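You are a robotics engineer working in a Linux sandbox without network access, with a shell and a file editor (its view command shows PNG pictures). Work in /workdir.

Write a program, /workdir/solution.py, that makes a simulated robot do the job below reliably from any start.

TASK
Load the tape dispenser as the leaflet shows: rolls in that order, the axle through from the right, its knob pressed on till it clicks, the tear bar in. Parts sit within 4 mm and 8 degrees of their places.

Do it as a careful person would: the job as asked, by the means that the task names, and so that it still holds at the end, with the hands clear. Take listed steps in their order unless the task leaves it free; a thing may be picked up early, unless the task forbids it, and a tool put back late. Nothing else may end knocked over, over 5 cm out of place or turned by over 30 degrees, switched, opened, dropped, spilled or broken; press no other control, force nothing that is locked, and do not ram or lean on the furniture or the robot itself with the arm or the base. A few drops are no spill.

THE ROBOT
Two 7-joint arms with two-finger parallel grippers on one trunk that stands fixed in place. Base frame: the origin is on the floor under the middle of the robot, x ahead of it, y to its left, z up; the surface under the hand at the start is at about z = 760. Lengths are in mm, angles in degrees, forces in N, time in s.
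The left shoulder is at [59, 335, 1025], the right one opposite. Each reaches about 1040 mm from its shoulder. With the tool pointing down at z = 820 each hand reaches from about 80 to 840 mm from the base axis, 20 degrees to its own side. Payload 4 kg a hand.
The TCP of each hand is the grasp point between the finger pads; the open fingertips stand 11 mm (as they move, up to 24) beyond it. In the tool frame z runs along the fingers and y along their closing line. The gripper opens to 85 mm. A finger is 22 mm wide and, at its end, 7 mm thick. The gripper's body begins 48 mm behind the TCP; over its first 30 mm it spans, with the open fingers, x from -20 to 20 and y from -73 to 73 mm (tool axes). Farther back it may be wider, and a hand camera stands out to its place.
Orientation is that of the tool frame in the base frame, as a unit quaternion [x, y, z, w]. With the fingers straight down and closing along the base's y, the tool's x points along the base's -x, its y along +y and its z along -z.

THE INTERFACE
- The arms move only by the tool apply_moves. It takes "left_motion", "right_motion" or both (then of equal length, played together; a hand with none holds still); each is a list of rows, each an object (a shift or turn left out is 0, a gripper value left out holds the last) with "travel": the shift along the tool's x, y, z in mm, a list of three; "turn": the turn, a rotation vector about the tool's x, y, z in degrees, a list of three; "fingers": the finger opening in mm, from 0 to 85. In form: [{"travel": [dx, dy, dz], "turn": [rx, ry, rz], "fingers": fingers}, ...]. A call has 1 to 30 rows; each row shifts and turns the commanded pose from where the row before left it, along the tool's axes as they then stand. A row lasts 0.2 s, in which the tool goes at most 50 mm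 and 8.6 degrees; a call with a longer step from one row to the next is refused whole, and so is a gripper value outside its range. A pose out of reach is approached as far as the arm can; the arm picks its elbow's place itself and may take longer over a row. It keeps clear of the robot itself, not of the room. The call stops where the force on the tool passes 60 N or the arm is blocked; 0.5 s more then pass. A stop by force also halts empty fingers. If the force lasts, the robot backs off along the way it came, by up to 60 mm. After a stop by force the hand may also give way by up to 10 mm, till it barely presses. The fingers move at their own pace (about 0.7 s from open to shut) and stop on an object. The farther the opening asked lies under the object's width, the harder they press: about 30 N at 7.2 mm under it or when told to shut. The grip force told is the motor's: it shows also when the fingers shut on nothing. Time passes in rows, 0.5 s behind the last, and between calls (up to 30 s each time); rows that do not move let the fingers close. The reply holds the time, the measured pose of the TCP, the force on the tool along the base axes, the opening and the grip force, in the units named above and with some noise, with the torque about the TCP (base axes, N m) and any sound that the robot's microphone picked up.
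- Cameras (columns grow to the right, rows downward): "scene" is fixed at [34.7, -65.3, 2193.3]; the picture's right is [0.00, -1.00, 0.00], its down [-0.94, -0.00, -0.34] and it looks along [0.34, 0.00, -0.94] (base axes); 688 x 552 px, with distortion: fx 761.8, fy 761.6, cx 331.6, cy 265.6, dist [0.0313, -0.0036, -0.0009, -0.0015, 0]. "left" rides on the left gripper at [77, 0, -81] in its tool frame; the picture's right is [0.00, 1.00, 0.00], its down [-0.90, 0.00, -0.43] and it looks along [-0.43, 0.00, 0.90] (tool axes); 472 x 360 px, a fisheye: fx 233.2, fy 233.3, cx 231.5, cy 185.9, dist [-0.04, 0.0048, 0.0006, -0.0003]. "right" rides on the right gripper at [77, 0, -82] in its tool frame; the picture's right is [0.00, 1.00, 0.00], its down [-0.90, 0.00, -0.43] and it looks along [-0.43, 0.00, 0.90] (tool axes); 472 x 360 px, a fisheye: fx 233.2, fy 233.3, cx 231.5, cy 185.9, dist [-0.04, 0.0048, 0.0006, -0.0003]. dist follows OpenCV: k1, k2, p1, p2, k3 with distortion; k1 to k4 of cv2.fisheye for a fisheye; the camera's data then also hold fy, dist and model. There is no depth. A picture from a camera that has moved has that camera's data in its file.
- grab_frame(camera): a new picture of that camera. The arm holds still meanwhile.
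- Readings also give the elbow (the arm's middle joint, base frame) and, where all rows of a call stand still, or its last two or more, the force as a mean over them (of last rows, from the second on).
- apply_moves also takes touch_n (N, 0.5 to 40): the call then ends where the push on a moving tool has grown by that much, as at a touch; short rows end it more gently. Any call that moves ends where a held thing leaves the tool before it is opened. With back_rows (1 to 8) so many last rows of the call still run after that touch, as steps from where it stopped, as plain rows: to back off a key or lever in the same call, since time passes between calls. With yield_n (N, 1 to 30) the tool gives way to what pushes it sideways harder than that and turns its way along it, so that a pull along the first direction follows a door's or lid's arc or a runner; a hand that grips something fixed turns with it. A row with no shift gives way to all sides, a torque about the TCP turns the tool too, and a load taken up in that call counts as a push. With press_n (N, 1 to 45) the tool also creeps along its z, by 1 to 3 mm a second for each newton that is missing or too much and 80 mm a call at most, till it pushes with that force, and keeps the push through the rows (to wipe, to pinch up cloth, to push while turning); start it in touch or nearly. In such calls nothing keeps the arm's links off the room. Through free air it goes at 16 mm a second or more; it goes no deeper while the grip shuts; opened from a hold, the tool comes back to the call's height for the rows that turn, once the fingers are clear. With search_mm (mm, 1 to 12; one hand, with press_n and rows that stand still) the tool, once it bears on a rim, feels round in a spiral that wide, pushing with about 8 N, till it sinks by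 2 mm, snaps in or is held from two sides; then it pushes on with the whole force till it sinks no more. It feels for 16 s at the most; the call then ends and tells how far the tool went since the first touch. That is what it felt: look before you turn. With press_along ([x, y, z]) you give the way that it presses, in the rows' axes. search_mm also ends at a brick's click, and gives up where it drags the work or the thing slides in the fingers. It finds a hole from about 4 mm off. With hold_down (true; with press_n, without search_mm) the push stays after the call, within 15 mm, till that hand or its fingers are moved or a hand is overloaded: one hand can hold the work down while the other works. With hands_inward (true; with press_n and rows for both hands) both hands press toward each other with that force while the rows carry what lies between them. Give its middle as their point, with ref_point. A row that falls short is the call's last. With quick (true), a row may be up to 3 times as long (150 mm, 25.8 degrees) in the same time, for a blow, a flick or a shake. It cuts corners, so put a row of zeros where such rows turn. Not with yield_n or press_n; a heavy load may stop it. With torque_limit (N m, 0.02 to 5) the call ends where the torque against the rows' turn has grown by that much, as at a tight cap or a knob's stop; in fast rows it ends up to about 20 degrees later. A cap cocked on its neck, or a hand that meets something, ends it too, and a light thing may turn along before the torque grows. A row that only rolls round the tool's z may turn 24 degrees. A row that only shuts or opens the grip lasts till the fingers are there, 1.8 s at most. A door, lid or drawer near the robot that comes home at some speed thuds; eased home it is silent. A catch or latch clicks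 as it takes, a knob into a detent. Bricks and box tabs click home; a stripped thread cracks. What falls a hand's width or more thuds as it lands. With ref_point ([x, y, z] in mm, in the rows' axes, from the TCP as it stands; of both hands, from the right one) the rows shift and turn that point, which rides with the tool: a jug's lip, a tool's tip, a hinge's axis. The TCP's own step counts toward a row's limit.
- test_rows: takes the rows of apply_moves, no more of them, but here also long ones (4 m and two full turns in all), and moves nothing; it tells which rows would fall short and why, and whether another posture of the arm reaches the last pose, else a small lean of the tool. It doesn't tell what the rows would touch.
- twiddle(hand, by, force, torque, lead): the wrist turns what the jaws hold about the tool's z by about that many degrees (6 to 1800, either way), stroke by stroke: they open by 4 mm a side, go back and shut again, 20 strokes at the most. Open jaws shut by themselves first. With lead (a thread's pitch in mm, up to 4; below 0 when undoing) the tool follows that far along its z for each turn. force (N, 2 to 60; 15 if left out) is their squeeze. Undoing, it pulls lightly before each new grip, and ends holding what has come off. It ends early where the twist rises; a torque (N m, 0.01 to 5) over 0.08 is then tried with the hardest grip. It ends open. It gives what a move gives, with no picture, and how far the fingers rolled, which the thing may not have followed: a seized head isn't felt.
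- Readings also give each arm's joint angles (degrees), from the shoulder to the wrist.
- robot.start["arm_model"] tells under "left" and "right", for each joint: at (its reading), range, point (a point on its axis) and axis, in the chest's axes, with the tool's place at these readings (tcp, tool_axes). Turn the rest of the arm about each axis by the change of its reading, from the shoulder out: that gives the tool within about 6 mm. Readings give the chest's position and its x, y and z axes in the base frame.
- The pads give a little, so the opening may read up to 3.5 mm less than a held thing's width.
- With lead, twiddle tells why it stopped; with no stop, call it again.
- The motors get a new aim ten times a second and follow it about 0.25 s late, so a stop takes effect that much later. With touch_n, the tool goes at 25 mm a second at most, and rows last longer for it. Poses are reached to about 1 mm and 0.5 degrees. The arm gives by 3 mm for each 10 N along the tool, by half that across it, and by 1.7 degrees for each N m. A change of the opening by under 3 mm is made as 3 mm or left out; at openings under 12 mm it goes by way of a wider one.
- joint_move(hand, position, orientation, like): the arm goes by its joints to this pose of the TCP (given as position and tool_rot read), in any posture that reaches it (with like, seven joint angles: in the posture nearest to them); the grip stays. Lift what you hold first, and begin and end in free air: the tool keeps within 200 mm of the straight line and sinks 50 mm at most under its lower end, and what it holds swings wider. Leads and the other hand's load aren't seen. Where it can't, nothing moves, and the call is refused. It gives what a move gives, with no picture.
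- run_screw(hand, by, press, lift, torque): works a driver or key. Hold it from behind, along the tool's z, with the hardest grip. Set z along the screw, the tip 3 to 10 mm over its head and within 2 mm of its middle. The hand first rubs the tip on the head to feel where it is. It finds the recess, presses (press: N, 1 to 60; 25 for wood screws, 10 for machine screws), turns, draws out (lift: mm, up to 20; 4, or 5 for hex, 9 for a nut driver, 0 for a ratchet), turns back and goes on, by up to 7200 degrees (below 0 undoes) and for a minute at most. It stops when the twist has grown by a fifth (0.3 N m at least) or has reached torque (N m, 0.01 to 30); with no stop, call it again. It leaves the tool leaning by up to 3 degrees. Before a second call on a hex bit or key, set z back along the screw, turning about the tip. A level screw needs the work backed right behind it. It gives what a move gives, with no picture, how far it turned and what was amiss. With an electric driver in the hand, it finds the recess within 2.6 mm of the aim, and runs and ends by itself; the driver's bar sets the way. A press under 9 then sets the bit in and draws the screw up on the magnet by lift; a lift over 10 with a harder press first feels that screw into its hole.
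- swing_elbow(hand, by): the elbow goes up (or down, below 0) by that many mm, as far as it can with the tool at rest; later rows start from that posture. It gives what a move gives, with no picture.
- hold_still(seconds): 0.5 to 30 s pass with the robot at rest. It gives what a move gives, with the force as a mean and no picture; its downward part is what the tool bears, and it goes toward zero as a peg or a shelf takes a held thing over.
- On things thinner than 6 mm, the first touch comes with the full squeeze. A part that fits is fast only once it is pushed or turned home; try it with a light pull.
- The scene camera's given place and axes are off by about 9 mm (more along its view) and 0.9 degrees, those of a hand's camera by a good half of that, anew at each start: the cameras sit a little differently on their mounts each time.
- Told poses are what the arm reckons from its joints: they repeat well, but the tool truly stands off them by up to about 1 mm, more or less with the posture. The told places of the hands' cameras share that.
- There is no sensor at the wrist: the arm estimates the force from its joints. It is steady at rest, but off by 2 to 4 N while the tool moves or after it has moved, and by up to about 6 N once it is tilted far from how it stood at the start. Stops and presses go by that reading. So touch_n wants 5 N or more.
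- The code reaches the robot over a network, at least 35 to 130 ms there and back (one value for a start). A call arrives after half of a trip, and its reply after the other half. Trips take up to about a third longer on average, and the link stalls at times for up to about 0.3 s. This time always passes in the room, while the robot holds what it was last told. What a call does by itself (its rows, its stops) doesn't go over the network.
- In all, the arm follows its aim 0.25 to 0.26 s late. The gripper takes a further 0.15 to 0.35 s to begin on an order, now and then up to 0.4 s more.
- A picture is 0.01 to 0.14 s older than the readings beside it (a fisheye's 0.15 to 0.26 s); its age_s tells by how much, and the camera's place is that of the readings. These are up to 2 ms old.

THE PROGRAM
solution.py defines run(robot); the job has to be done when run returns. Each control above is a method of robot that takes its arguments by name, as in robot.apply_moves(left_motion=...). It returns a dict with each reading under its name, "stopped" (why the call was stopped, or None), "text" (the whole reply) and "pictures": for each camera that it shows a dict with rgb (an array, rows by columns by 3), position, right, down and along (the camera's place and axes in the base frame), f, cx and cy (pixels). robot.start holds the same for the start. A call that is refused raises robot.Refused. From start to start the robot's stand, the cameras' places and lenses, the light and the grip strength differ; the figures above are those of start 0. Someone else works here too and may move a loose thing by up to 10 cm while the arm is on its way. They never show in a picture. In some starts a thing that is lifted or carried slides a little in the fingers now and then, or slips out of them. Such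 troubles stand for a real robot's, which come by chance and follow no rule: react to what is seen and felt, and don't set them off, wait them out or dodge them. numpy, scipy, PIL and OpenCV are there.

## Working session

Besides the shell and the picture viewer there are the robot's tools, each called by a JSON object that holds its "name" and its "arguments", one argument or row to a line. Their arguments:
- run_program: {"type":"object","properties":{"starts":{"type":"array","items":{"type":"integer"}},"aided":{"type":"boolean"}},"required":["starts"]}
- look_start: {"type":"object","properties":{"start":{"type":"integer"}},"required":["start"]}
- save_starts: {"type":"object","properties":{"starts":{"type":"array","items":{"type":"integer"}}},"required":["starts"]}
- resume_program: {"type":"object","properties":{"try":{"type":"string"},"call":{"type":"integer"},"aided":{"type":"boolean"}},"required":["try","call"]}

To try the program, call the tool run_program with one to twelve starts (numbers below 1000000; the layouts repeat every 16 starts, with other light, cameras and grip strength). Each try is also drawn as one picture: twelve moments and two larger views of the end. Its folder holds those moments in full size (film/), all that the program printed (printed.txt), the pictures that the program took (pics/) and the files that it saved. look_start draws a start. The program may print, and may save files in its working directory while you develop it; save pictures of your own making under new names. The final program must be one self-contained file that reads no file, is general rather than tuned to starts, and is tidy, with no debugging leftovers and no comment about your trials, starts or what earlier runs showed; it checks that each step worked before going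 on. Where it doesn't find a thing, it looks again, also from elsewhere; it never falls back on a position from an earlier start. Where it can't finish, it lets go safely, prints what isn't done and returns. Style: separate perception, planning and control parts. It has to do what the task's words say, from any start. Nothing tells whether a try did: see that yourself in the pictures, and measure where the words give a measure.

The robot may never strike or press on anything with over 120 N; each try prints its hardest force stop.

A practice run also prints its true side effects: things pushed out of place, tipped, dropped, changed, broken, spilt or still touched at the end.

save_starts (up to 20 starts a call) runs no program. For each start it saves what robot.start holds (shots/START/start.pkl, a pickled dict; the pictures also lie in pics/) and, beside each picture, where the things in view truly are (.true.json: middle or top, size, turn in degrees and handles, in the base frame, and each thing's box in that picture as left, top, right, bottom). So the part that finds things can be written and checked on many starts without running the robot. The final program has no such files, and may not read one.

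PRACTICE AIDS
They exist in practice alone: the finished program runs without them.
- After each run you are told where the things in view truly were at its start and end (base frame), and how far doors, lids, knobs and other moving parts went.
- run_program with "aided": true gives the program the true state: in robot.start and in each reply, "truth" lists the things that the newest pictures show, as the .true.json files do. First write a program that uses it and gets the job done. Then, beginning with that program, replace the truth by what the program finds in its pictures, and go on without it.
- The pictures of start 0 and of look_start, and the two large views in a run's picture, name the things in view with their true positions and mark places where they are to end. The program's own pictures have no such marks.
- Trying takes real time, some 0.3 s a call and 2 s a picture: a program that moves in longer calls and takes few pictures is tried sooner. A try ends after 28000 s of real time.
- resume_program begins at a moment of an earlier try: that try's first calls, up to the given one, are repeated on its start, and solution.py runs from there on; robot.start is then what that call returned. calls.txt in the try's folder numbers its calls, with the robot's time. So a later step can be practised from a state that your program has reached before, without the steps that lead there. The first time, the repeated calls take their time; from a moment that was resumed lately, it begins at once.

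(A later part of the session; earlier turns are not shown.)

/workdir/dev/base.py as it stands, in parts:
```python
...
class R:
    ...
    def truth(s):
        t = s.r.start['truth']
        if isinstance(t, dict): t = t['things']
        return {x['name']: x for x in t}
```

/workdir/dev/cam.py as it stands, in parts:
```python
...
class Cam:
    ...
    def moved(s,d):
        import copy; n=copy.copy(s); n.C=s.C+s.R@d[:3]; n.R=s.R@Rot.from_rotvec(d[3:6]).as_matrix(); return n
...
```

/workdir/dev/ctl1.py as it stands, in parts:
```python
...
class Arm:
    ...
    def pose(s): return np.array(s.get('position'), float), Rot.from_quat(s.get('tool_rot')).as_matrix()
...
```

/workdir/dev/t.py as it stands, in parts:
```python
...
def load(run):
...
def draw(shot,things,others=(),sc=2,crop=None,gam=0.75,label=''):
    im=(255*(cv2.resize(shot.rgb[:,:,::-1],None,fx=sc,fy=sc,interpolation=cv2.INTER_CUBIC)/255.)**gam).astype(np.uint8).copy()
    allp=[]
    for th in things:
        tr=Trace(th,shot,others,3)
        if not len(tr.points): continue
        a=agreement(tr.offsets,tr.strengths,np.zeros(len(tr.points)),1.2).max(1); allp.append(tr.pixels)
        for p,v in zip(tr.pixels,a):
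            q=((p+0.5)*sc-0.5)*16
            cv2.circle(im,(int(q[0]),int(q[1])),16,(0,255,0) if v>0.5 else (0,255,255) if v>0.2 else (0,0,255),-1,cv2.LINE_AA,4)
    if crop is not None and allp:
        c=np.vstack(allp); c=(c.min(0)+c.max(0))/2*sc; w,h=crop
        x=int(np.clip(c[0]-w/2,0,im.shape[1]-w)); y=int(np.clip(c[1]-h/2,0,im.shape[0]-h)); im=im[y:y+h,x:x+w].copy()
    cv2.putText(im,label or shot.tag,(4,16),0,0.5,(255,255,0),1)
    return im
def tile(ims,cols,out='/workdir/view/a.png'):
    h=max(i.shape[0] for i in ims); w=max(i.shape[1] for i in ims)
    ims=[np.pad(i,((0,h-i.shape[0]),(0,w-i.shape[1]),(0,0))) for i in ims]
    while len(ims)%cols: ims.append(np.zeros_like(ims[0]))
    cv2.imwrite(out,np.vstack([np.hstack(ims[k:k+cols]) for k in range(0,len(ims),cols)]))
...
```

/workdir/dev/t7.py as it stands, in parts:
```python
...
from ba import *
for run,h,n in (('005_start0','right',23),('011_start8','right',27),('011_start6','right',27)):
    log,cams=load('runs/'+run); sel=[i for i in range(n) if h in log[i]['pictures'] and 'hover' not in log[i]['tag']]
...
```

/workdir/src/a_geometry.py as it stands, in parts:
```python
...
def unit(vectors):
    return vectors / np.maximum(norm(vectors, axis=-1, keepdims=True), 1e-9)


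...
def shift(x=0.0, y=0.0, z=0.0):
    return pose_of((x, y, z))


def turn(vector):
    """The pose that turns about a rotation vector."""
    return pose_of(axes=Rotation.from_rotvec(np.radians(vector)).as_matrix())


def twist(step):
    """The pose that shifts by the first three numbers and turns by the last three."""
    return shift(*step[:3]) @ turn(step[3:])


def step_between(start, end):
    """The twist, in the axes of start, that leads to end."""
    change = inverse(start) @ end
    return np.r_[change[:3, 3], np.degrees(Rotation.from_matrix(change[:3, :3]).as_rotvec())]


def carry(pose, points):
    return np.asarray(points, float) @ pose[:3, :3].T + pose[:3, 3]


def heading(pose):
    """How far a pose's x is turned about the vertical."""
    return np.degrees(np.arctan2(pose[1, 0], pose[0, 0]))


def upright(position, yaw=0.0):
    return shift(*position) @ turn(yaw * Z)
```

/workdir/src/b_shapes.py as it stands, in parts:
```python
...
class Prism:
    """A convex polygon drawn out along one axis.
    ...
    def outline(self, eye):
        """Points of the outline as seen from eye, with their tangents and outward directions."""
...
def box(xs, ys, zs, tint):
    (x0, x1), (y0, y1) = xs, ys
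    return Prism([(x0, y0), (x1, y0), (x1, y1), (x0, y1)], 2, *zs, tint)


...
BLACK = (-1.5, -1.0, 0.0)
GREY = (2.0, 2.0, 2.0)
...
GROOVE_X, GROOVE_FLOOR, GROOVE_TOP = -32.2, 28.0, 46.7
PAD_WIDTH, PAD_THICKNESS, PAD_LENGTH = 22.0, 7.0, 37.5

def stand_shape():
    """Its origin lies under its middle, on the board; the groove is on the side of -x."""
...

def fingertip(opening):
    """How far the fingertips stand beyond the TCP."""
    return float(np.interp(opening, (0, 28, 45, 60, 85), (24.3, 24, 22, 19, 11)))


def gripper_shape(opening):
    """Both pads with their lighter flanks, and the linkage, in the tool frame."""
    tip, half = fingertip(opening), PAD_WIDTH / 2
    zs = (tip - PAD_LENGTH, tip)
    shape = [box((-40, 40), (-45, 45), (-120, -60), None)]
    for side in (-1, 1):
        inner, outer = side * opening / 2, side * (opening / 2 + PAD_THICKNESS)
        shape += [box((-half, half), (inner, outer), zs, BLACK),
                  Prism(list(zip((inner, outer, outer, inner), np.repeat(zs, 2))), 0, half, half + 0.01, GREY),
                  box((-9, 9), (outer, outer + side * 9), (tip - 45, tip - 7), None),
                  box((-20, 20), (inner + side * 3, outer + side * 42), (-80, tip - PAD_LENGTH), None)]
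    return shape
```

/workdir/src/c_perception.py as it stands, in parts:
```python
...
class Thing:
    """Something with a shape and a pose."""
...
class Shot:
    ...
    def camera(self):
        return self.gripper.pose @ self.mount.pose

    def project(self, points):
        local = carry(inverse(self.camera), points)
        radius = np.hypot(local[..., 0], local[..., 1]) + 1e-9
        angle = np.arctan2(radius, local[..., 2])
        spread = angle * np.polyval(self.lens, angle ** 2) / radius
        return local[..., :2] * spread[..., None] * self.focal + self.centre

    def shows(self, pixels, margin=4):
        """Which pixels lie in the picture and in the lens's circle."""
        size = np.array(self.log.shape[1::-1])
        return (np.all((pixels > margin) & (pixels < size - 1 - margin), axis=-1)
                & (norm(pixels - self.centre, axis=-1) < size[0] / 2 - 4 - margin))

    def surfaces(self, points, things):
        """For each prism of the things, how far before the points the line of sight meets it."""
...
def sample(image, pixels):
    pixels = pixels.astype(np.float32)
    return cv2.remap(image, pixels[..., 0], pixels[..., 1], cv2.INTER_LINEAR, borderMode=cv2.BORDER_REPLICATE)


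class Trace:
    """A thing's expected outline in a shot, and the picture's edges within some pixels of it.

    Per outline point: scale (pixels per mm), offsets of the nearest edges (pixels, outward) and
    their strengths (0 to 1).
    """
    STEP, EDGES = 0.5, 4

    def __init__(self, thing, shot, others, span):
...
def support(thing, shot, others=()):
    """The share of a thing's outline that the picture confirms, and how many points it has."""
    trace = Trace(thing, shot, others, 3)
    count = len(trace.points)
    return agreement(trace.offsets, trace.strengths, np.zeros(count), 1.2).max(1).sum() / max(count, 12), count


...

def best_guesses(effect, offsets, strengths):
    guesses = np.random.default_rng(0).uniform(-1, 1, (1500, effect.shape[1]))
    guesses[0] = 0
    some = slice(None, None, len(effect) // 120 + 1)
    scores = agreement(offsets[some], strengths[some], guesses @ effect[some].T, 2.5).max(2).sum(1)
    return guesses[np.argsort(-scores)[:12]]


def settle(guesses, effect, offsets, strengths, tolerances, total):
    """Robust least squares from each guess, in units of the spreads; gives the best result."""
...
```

View /workdir/view/a.png

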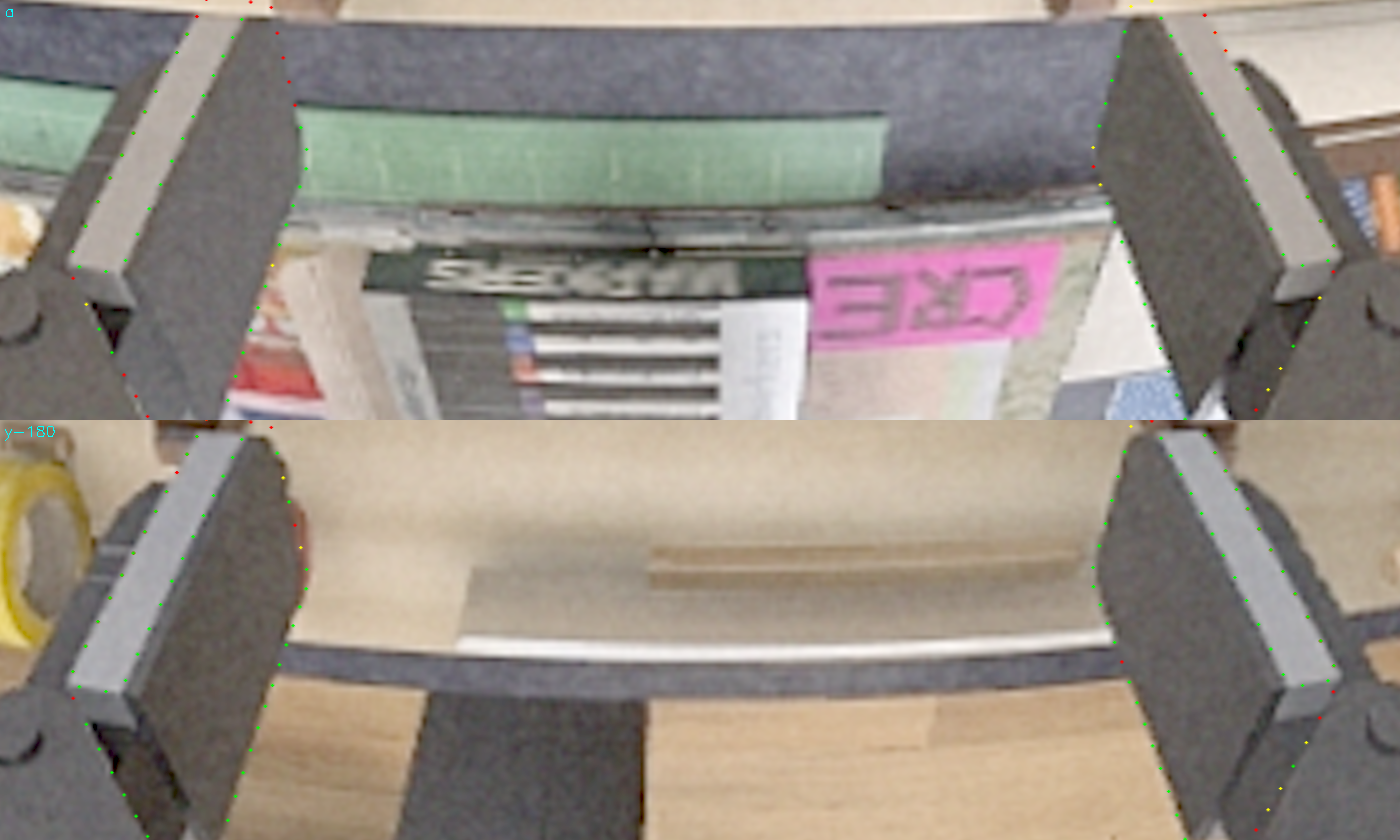

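```bash
cd /workdir; python3 - <<'E'
s=open('src/b_shapes.py').read()
a=s.index('def fingertip')
s=s[:a]+'''def fingertip(opening):
    """How far the fingertips stand beyond the TCP."""
    return float(np.interp(opening, (0, 28, 45, 60, 85), (24.3, 24, 22, 19, 10.7)))


def gripper_shape(opening):
    """In the tool frame: both pads with their lighter flanks, and roughly what else hides the view."""
    tip, half = fingertip(opening), PAD_WIDTH / 2
    heel = tip - PAD_LENGTH
    shape = [box((-40, 40), (-45, 45), (-120, -60), None)]
    for side in (-1, 1):
        face, liner, back = side * (opening / 2 + np.array([0, 1.3, 6.2]))
        flank = [(liner, heel), (back, heel), (back, tip - 0.6), (liner, tip - 0.6)]
        shape += [box((-half, half), (face, liner), (heel, tip - 0.3), BLACK),
                  Prism(flank, 0, half + 0.2, half + 0.21, GREY),
                  box((-8, 8), (liner, back + side * 8), (heel - 8, tip - 5), None),
                  box((-20, 19), (face + side * 2, back + side * 42), (-80, heel - 6), None)]
    return shape

'''
s=s.replace("PAD_WIDTH, PAD_THICKNESS, PAD_LENGTH = 22.0, 7.0, 37.5","PAD_WIDTH, PAD_LENGTH = 22.0, 37.5")
open('src/b_shapes.py','w').write(s)
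E
cat > dev/t4.py <<'E'
exec(open('/workdir/dev/t.py').read())
def calib(stand,S,m):
    m.pose=m.told.copy()
    pads=[(s.gripper,s) for s in S]
    fit({m:(7,7,10,0,0,1)},pads); a=step_between(m.told,m.pose)
    fit({stand:(10,10,8,0,0,5)},[(stand,s) for s in S])
    for k in range(2): fit({m:(3,3,3,1,1,1),stand:(5,5,5,0,0,3)},[(stand,s) for s in S]+pads,search=False)
    return a,step_between(m.told,m.pose)
if __name__=='__main__':
  log,shots,mounts=load('005_start0'); m=mounts['right']
  print('ref -1.44 -0.45  3.75 -0.16  0.   -0.1   607.2 -109.74 771.15')
  for div in (1,):
    for idx in (range(15),[1,5,8,11],[4,7,10],[2,6,9,14],[3,5,11,12],[4,6,8,14],[1,8],[5,11],[0,6,14]):
        stand=Thing('stand',stand_shape()[:5+8*div],upright((607,-110,771.5))); S=[shots[i] for i in idx]; t0=time.time()
        a,b=calib(stand,S,m); print(div,list(idx)[:4],a,b,stand.place,round(heading(stand.pose),2),[round(support(stand,s)[0],2).item() for s in S[:4]],round(support(S[0].gripper,S[0])[0],2),round(time.time()-t0,2))
  ims=[]
  for k in range(1,9):
    log,shots,mounts=load(f'011_start{k}'); c=[s for s in shots if s and 'tape stand' in s.truth][0].truth['tape stand']['centre']
    for h in mounts:
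        S=[s for s in shots[:6] if s.hand==h]; m=mounts[h]; stand=Thing('stand',stand_shape(),upright((c[0],c[1],771.5)))
        a,b=calib(stand,S,m); print(k,h,a,b,stand.place-[c[0],c[1],771],round(heading(stand.pose),2),[round(support(stand,s)[0],2).item() for s in S[:4]],[round(support(s.gripper,s)[0],2).item() for s in S])
        if k in (3,5,6) : ims.append(draw(S[1],[stand,S[1].gripper],sc=1.4))
  tile(ims,3)
E
python3 dev/t4.py
```

```text
ref -1.44 -0.45  3.75 -0.16  0.   -0.1   607.2 -109.74 771.15Traceback (most recent call last):
  File "/workdir/dev/t4.py", line 15, in <module>
    a,b=calib(stand,S,m); print(div,list(idx)[:4],a,b,stand.place,round(heading(stand.pose),2),[round(support(stand,s)[0],2).item() for s in S[:4]],round(support(S[0].gripper,S[0])[0],2),round(time.time()-t0,2))
        ~~~~~^^^^^^^^^^^
  File "/workdir/dev/t4.py", line 5, in calib
    fit({m:(7,7,10,0,0,1)},pads); a=step_between(m.told,m.pose)
    ~~~^^^^^^^^^^^^^^^^^^^^^^^^^
  File "/workdir/src/c_perception.py", line 161, in fit
    reach = [span or search_span(freedom.get(thing), thing, shot) for thing, shot in views]
                     ~~~~~~~~~~~^^^^^^^^^^^^^^^^^^^^^^^^^^^^^^^^^
  File "/workdir/src/c_perception.py", line 180, in search_span
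    reach = max(spread[:3]) + 0.7 * size * np.radians(max(spread[3:]))
                ~~~~~~^^^^
TypeError: 'NoneType' object is not subscriptable
```

View /workdir/view/a.png

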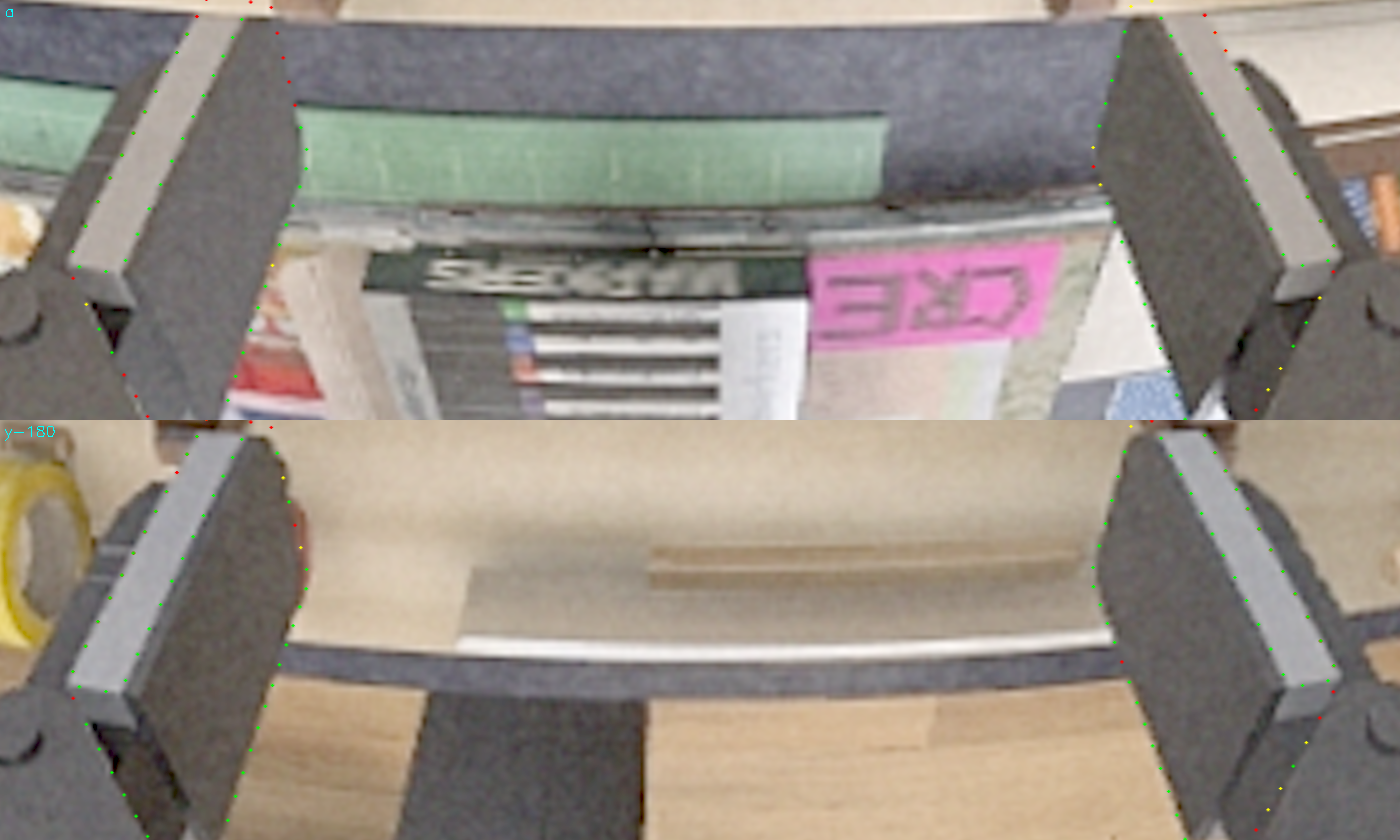

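```bash
cd /workdir; python3 - <<'E'
s=open('src/c_perception.py').read()
a=s.index('class Trace:'); b=s.index('def best_guesses')
s=s[:a]+'''class Outline:
    """Points of a thing's outline where a shot should show them."""
    STEP, EDGES = 0.5, 4

    def __init__(self, thing, shot, others=()):
        self.thing, self.shot = thing, shot
        eye = carry(inverse(thing.pose), shot.camera[:3, 3])
        pieces = [(*prism.outline(eye), prism.tint) for prism in thing.shape if prism.tint]
        points, tangents, outward = (np.vstack([piece[i] for piece in pieces]) @ thing.pose[:3, :3].T
                                     for i in range(3))
        points = points + thing.place
        tints = np.vstack([np.tile(piece[3], (len(piece[0]), 1)) for piece in pieces])

        keep = shot.shows(shot.project(points))
        for owner, prism, ahead in shot.surfaces(points + 0.8 * outward, dict.fromkeys([thing, shot.gripper, *others])):
            keep &= ahead < 2
            if owner is thing and prism.tint:
                keep &= np.isinf(ahead) | np.any(tints != prism.tint, axis=1)
        self.points, self.outward, self.tints = points[keep], outward[keep], tints[keep]
        self.pixels = shot.project(self.points)
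        self.across = shot.project(self.points + self.outward) - self.pixels
        self.along = unit(shot.project(self.points + tangents[keep]) - self.pixels)

    def edges(self, span):
        """For each point the best edges within span pixels: their outward offsets and strengths.

        Log colour tells which steps belong to the material; linear colour tells just where they are.
        """
        if not len(self.points):
            return np.zeros((2, 0, self.EDGES))
        steps = np.arange(-span - 3, span + 3.01, self.STEP)
        line = self.pixels[:, None] + steps[:, None] * unit(self.across)[:, None]
        log, linear = (sum(sample(image, line + k * self.along[:, None]) for k in (-1.5, 0, 1.5)) / 3
                       for image in (self.shot.log, self.shot.linear))
        level = np.einsum('nsc,nc->ns', log, self.tints)
        rise = np.maximum(level[:, :-8] - level[:, 8:], 0) * self.shot.shows(line[:, 4:-4], 2)
        if span <= 3:
            level = np.einsum('nsc,nc->ns', linear, self.tints / (linear.mean(1) + 0.002))
        slope = level[:, 1:-3] - level[:, 3:-1] + level[:, :-4] - level[:, 4:]
        before, here, after = slope[:, 1:-3], slope[:, 2:-2], slope[:, 3:-1]
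        peak = (here > before) & (here >= after) & (here > 0)
        bend = np.where(peak, 4 * here - 2 * (before + after), np.inf)
        offsets = steps[4:-4] + self.STEP * (after - before) / bend
        strengths = peak * rise ** 2 / (rise ** 2 + 0.6)
        best = np.argsort(-strengths, axis=1)[:, :self.EDGES]
        return np.array([np.take_along_axis(values, best, 1) for values in (offsets, strengths)])

    def confirmed(self):
        """For each point, from 0 to 1, how well the picture shows an edge right there."""
        return agreement(*self.edges(3), np.zeros(len(self.points)), 1.2).max(1)

    def sensitivity(self, target):
        """How many pixels each point moves outward for each part of a twist of the target."""
        if target is self.thing:
            frame, sign = target.pose, 1
        elif target is self.shot.mount:
            frame, sign = self.shot.camera, -1
        else:
            return np.zeros((len(self.points), 6))
        arms, outward = carry(inverse(frame), self.points), self.outward @ frame[:3, :3]
        return sign * norm(self.across, axis=1)[:, None] * np.hstack([outward, np.radians(np.cross(arms, outward))])


def agreement(offsets, strengths, moved, tolerance):
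    """How well each edge agrees with an outline that has moved by so many pixels."""
    return strengths * np.exp(-0.5 * ((offsets - moved[..., None]) / tolerance) ** 2)


def support(thing, shot, others=()):
    """The share of a thing's outline that the picture confirms; small if little of it is in view."""
    confirmed = Outline(thing, shot, others).confirmed()
    return confirmed.sum() / max(len(confirmed), 24)


def fit(freedom, views, others=(), search=True):
    """Move targets (things or camera mounts) till the outlines lie on the pictures' edges.

    freedom gives for each target how far off it may be, as a twist in its own frame; views are
    pairs of a thing and a shot. With search the whole range is tried first.
    """
    spreads = np.concatenate(list(freedom.values())).astype(float)
    free = spreads > 0
    total = np.zeros(free.sum())
    passes = [(None, (2.5, 2, 1.5))] * search + [(6, (2.5, 1.8, 1.3)), (3, (1.2, 0.8, 0.8))]
    for span, tolerances in passes:
        outlines = [Outline(thing, shot, others) for thing, shot in views]
        effect = np.vstack([np.hstack([outline.sensitivity(target) for target in freedom]) for outline in outlines])
        effect = effect[:, free] * spreads[free]
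        if len(effect) < 6:
            return
        reach = span or np.clip(np.ceil(np.percentile(np.abs(effect).sum(1), 75)), 7, 40)
        offsets, strengths = np.concatenate([outline.edges(reach) for outline in outlines], axis=1)
        guesses = np.zeros((1, len(total))) if span else best_guesses(effect, offsets, strengths)
        change = settle(guesses, effect, offsets, strengths, tolerances, total)
        total += change
        steps = np.zeros(len(spreads))
        steps[free] = change * spreads[free]
        for target, step in zip(freedom, steps.reshape(-1, 6)):
            target.pose = target.pose @ twist(step)


'''+s[b:]
open('src/c_perception.py','w').write(s)
s=open('dev/t.py').read()
s=s.replace("tr=Trace(th,shot,others,3)","tr=Outline(th,shot,others)").replace("a=agreement(tr.offsets,tr.strengths,np.zeros(len(tr.points)),1.2).max(1)","a=tr.confirmed()")
open('dev/t.py','w').write(s)
s=open('dev/t4.py').read()
s=s.replace(")[0],2)","),2)")
open('dev/t4.py','w').write(s)
E
python3 dev/t4.py
```

```text
ref -1.44 -0.45  3.75 -0.16  0.   -0.1   607.2 -109.74 771.15
1 [0, 1, 2, 3] [-1.47  0.06  3.68  0.    0.   -0.07] [-1.7  -0.2   3.72 -0.15  0.06 -0.17] [ 606.54 -109.61  771.83] 0.1 [0.84, 0.8, 0.72, 0.65] 0.68 1.61
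1 [1, 5, 8, 11] [-1.49  0.07  3.67  0.    0.   -0.09] [-1.51  0.1   3.6   0.04 -0.07 -0.22] [ 606.47 -110.    771.37] 0.14 [0.77, 0.78, 0.73, 0.78] 0.71 0.51
1 [4, 7, 10] [-1.43  0.05  3.7   0.   -0.   -0.03] [-1.82 -0.21  3.8  -0.17  0.15 -0.15] [ 606.89 -109.71  771.96] 0.12 [0.84, 0.78, 0.81] 0.69 0.38
1 [2, 6, 9, 14] [-1.47  0.05  3.67  0.   -0.   -0.07] [-1.89 -0.16  3.68 -0.13  0.15 -0.22] [ 606.42 -109.45  771.93] 0.17 [0.72, 0.72, 0.79, 0.79] 0.73 0.49
1 [3, 5, 11, 12] [-1.51  0.06  3.69  0.    0.   -0.11] [-1.34  0.04  3.6   0.03  0.02  0.12] [ 606.36 -109.83  770.78] -0.09 [0.6, 0.82, 0.82, 0.7] 0.7 0.48
1 [4, 6, 8, 14] [-1.48  0.05  3.66  0.   -0.   -0.08] [-0.95 -0.12  3.62 -0.13 -0.31 -0.07] [ 606.59 -110.01  772.12] -0.22 [0.84, 0.73, 0.76, 0.79] 0.68 0.51
1 [1, 8] [-1.47  0.06  3.64  0.   -0.   -0.07] [-0.96 -0.07  3.58 -0.12 -0.38 -0.21] [ 606.62 -109.99  772.03] 0.01 [0.84, 0.78] 0.7 0.31
1 [5, 11] [-1.5   0.07  3.7   0.    0.   -0.09] [-1.93  0.3   3.57  0.17  0.21 -0.14] [ 606.42 -109.94  770.8 ] 0.24 [0.84, 0.82] 0.68 0.28
1 [0, 6, 14] [-1.47  0.05  3.69  0.    0.   -0.07] [-1.72 -0.12  3.67 -0.11  0.06 -0.2 ] [ 606.43 -109.85  772.1 ] 0.03 [0.85, 0.73, 0.79] 0.68 0.37
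1 left [-0.5  -0.14 -7.46 -0.   -0.    0.23] [-1.91 -0.5  -7.35 -0.23  0.64  0.08] [1.62 1.42 0.76] 0.22 [0.71, 0.79, 0.83] [0.71, 0.64, 0.69]
1 right [  2.     1.79 -11.66   0.     0.     0.12] [  0.87   1.57 -11.69  -0.11   0.49  -0.03] [-0.71  0.33  0.53] -0.01 [0.84, 0.81, 0.87] [0.67, 0.75, 0.65]
2 left [-1.55  4.98 -2.46  0.   -0.   -0.2 ] [-1.91  4.53 -2.45 -0.31  0.19 -0.22] [ 0.04  0.56 -0.46] -0.07 [0.67, 0.73, 0.73] [0.66, 0.62, 0.62]
2 right [ 0.79  5.13  3.04 -0.   -0.    0.26] [0.55 3.15 7.29 0.08 0.06 0.08] [-0.18  0.93 16.25] -0.01 [0.82, 0.83, 0.73] [0.35, 0.41, 0.33]
3 left [-2.13  6.61  2.23 -0.    0.    0.17] [-1.84  7.23  2.06  0.42 -0.14  0.19] [0.1  0.44 0.13] 0.02 [0.73, 0.82, 0.85] [0.71, 0.66, 0.67]
3 right [-1.11  4.9  -4.21  0.    0.   -0.73] [-1.57  5.28 -4.29  0.23  0.18 -0.85] [-0.1   0.25  0.98] -0.02 [0.87, 0.83, 0.94] [0.66, 0.76, 0.72]
4 left [ 3.31 -2.82  4.35  0.   -0.   -0.15] [ 2.84 -2.02  4.05  0.56  0.26 -0.14] [-0.87  0.02 -0.77] -0.07 [0.69, 0.8, 0.79] [0.69, 0.63, 0.65]
4 right [ 6.27  4.51 13.81 -0.   -0.    0.16] [ 4.02  4.55 13.6   0.1   1.09 -0.28] [-1.38 -0.33  1.11] -0.16 [0.82, 0.83, 0.86] [0.66, 0.73, 0.71]
5 left [-4.04  5.05  1.6  -0.   -0.    0.38] [-3.31  4.96  1.53 -0.04 -0.28  0.6 ] [-0.64 -0.05  0.97] -0.18 [0.74, 0.74, 0.84] [0.72, 0.68, 0.75]
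5 right [-0.09  0.59 -3.34  0.    0.   -0.34] [ 0.81  0.15 -3.25 -0.25 -0.36 -0.14] [ 0.14 -0.34  1.08] -0.0 [0.85, 0.8, 0.77] [0.65, 0.75, 0.7]
6 left [ 2.13  0.65 -1.13  0.    0.   -0.18] [ 2.6   1.28 -1.36  0.39 -0.16 -0.02] [-0.27  0.46  1.19] -0.24 [0.7, 0.82, 0.86] [0.69, 0.63, 0.68]
6 right [-4.23 -1.33  3.23 -0.   -0.   -0.09] [-3.14 -0.87  2.91  0.37 -0.28  0.42] [-0.41 -0.22  0.69] -0.26 [0.82, 0.81, 0.72] [0.68, 0.71, 0.67]
7 left [ 0.85  1.22  3.73 -0.    0.    0.65] [ 1.14  0.29  3.84 -0.7  -0.    0.92] [-0.4  -0.47  1.13] -0.28 [0.61, 0.75, 0.75] [0.58, 0.57, 0.58]
7 right [ 0.9   1.7  -2.65 -0.    0.    0.05] [ 1.15  1.54 -2.64 -0.1  -0.05  0.19] [-0.07 -0.01  1.46] -0.06 [0.77, 0.79, 0.67] [0.64, 0.73, 0.68]
8 left [-1.39  0.2   7.94  0.   -0.    0.4 ] [-2.28  0.86  7.67  0.45  0.4   0.21] [-1.02 -0.87 -0.81] -0.13 [0.7, 0.67, 0.8] [0.73, 0.73, 0.68]
8 right [ 2.18 -1.49  0.24  0.    0.   -0.19] [ 1.65 -1.47  0.16  0.04  0.17 -0.41] [-0.58 -0.76 -0.1 ] 0.17 [0.87, 0.78, 0.7] [0.67, 0.75, 0.7]
```

View /workdir/view/a.png

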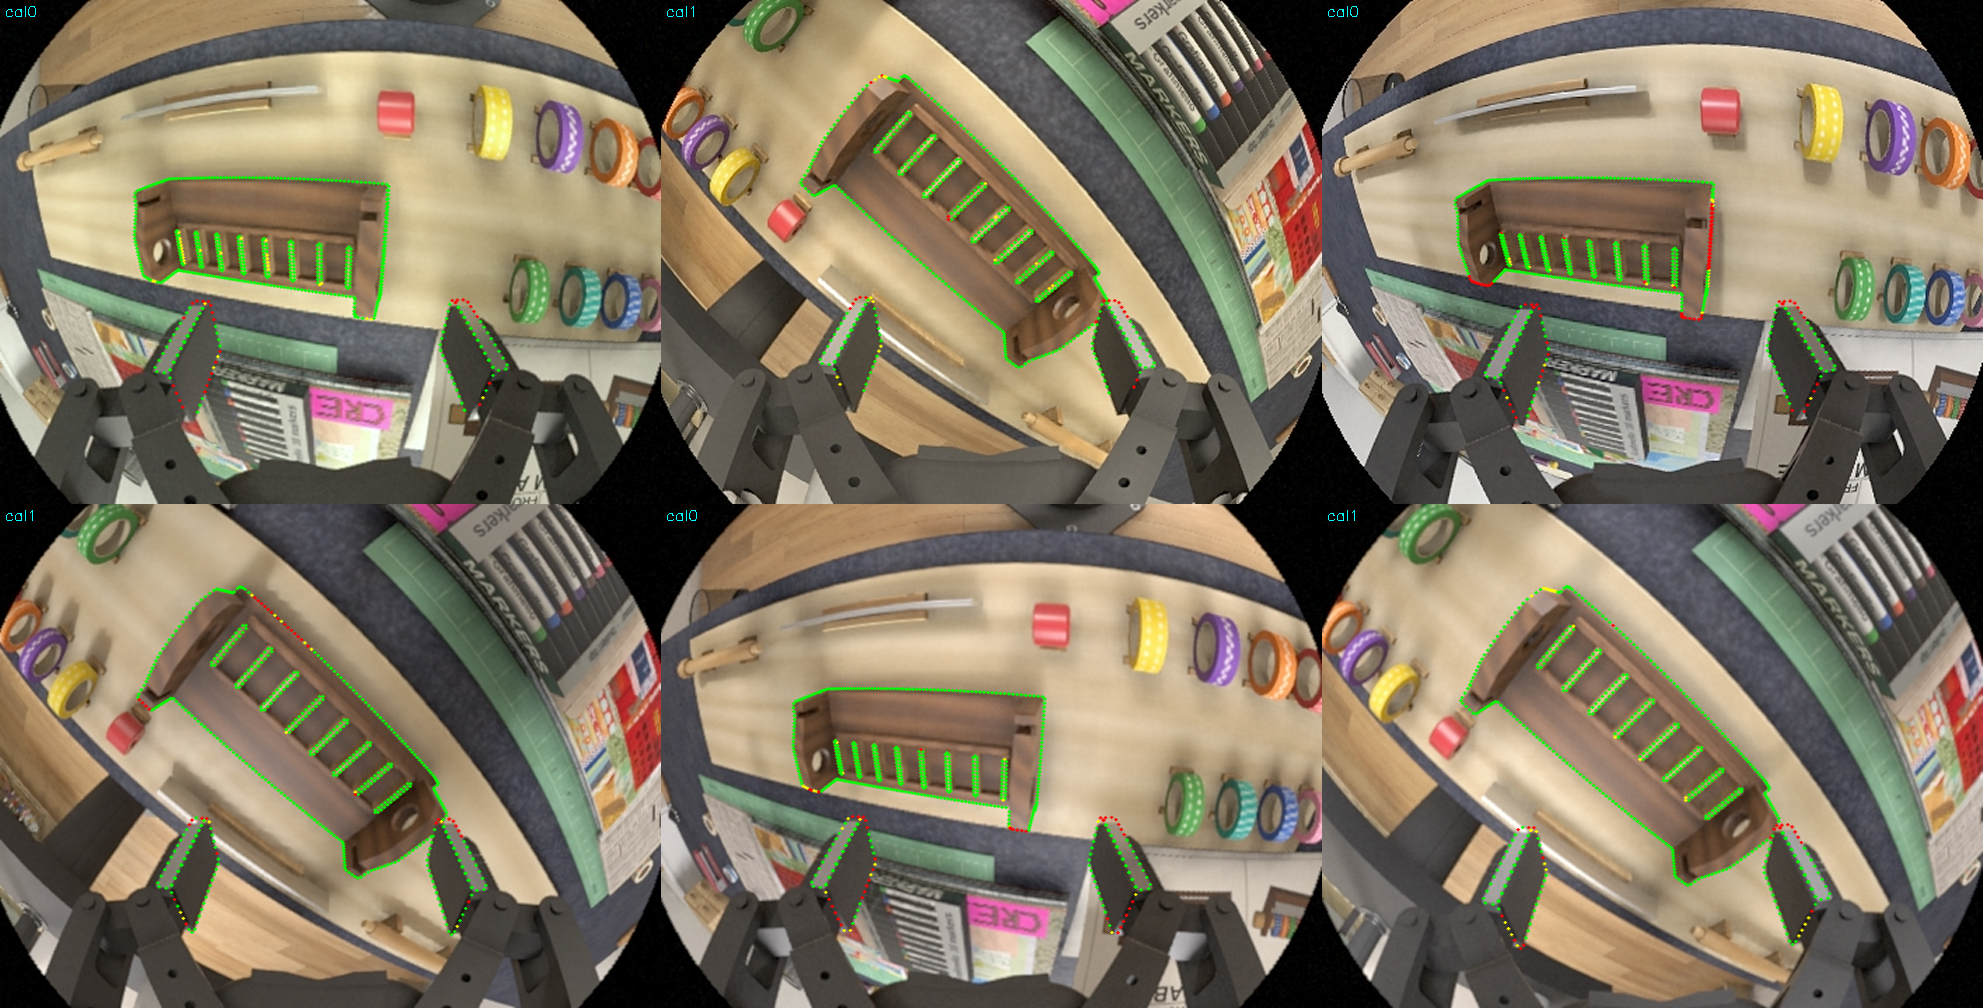

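```bash
cd /workdir; cat >> dev/t.py <<'E'
def calib(stand,S,m):
    pads=[(s.gripper,s) for s in S]; tries=[]
    for z in (0,-12,12,-24,24):
        m.pose=m.told@shift(z=z); fit({m:(10,10,8,0,0,1)},pads[:2]); tries.append((np.mean([support(*v) for v in pads]),m.pose))
        if tries[-1][0]>0.55: break
    m.pose=max(tries,key=lambda t:t[0])[1]
    fit({stand:(10,10,8,0,0,5)},[(stand,s) for s in S])
    for k in range(2): fit({m:(3,3,3,1,1,1),stand:(5,5,5,0,0,3)},[(stand,s) for s in S]+pads,search=False)
def ready(run):
    """load a logged run and calibrate both cameras"""
    log,shots,mounts=load(run); c=[s for s in shots if s and 'tape stand' in s.truth][0].truth['tape stand']['centre']; stands={}
    for h in mounts:
        S=[s for s in shots[:6] if s and s.hand==h] if run.startswith('011') else [s for s in shots if s and s.hand==h and s.opening>80][:2]+[s for s in shots if s and s.hand==h and 'placed' in s.tag][:2]
        stands[h]=Thing('stand',stand_shape(),upright((c[0],c[1],771.5))); calib(stands[h],S,mounts[h])
    return log,shots,mounts,stands
def rect(s,pose,xs,ys,res):
    a,b=np.meshgrid(np.arange(*xs,res),np.arange(*ys,res),indexing='ij')
    uv=s.project(carry(pose,np.stack([a,b,0*a],-1))).astype(np.float32)
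    return cv2.remap(s.rgb,uv[...,0],uv[...,1],cv2.INTER_CUBIC)[:,:,::-1]
E
cat > dev/t8.py <<'E'
exec(open('/workdir/dev/t.py').read())
ims=[]
for run in ('011_start8','011_start6'):
    log,shots,mounts,stands=ready(run)
    t={}
    for s in shots[:8]: t.update(s.truth)
    print([v for k,v in t.items() if 'leaflet' in k or 'board' in k])
    b=np.array([v for k,v in t.items() if 'board' in k][0]['centre'],float)
    P=shift(b[0]+111,b[1]+380,760)@turn(-54*Y)
    for i in (0,6,18 if run[-1]=='8' else 4):
        im=rect(shots[i],P,(0,130),(-220,-20),0.33)[::-1,::-1].copy()
        for x in range(0,130,10):
            cv2.putText(im,str(x),(0,int((130-x)/.33)+4),0,0.4,(255,0,0),1)
            for y in range(-220,-20,10):
                cv2.drawMarker(im,(int((-20-y)/.33),int((130-x)/.33)),(255,0,0),cv2.MARKER_CROSS,4,1)
                if x==0 and y%20==0: cv2.putText(im,str(y),(int((-20-y)/.33)-15,12),0,0.4,(255,0,0),1)
        ims.append(im)
tile(ims,3)
E
python3 dev/t8.py
```

```text
[{'name': 'tape project board', 'centre': [675.0, -230.0, 776.0], 'size': [800.0, 210.0, 33.0], 'yaw': -90.0, 'tilt': 0, 'foot_top_z': [760.0, 793.0]}, {'name': 'tape dispenser leaflet', 'centre': [882.0, 150.0, 893.0], 'size': [420.0, 193.0, 265.0], 'yaw': -90.0, 'tilt': 0, 'foot_top_z': [760.0, 1025.0]}]
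[{'name': 'tape project board', 'centre': [575.0, -130.0, 776.0], 'size': [800.0, 210.0, 33.0], 'yaw': -90.0, 'tilt': 0, 'foot_top_z': [760.0, 793.0]}, {'name': 'tape dispenser leaflet', 'centre': [782.0, 250.0, 893.0], 'size': [420.0, 193.0, 265.0], 'yaw': -90.0, 'tilt': 0, 'foot_top_z': [760.0, 1025.0]}]
```

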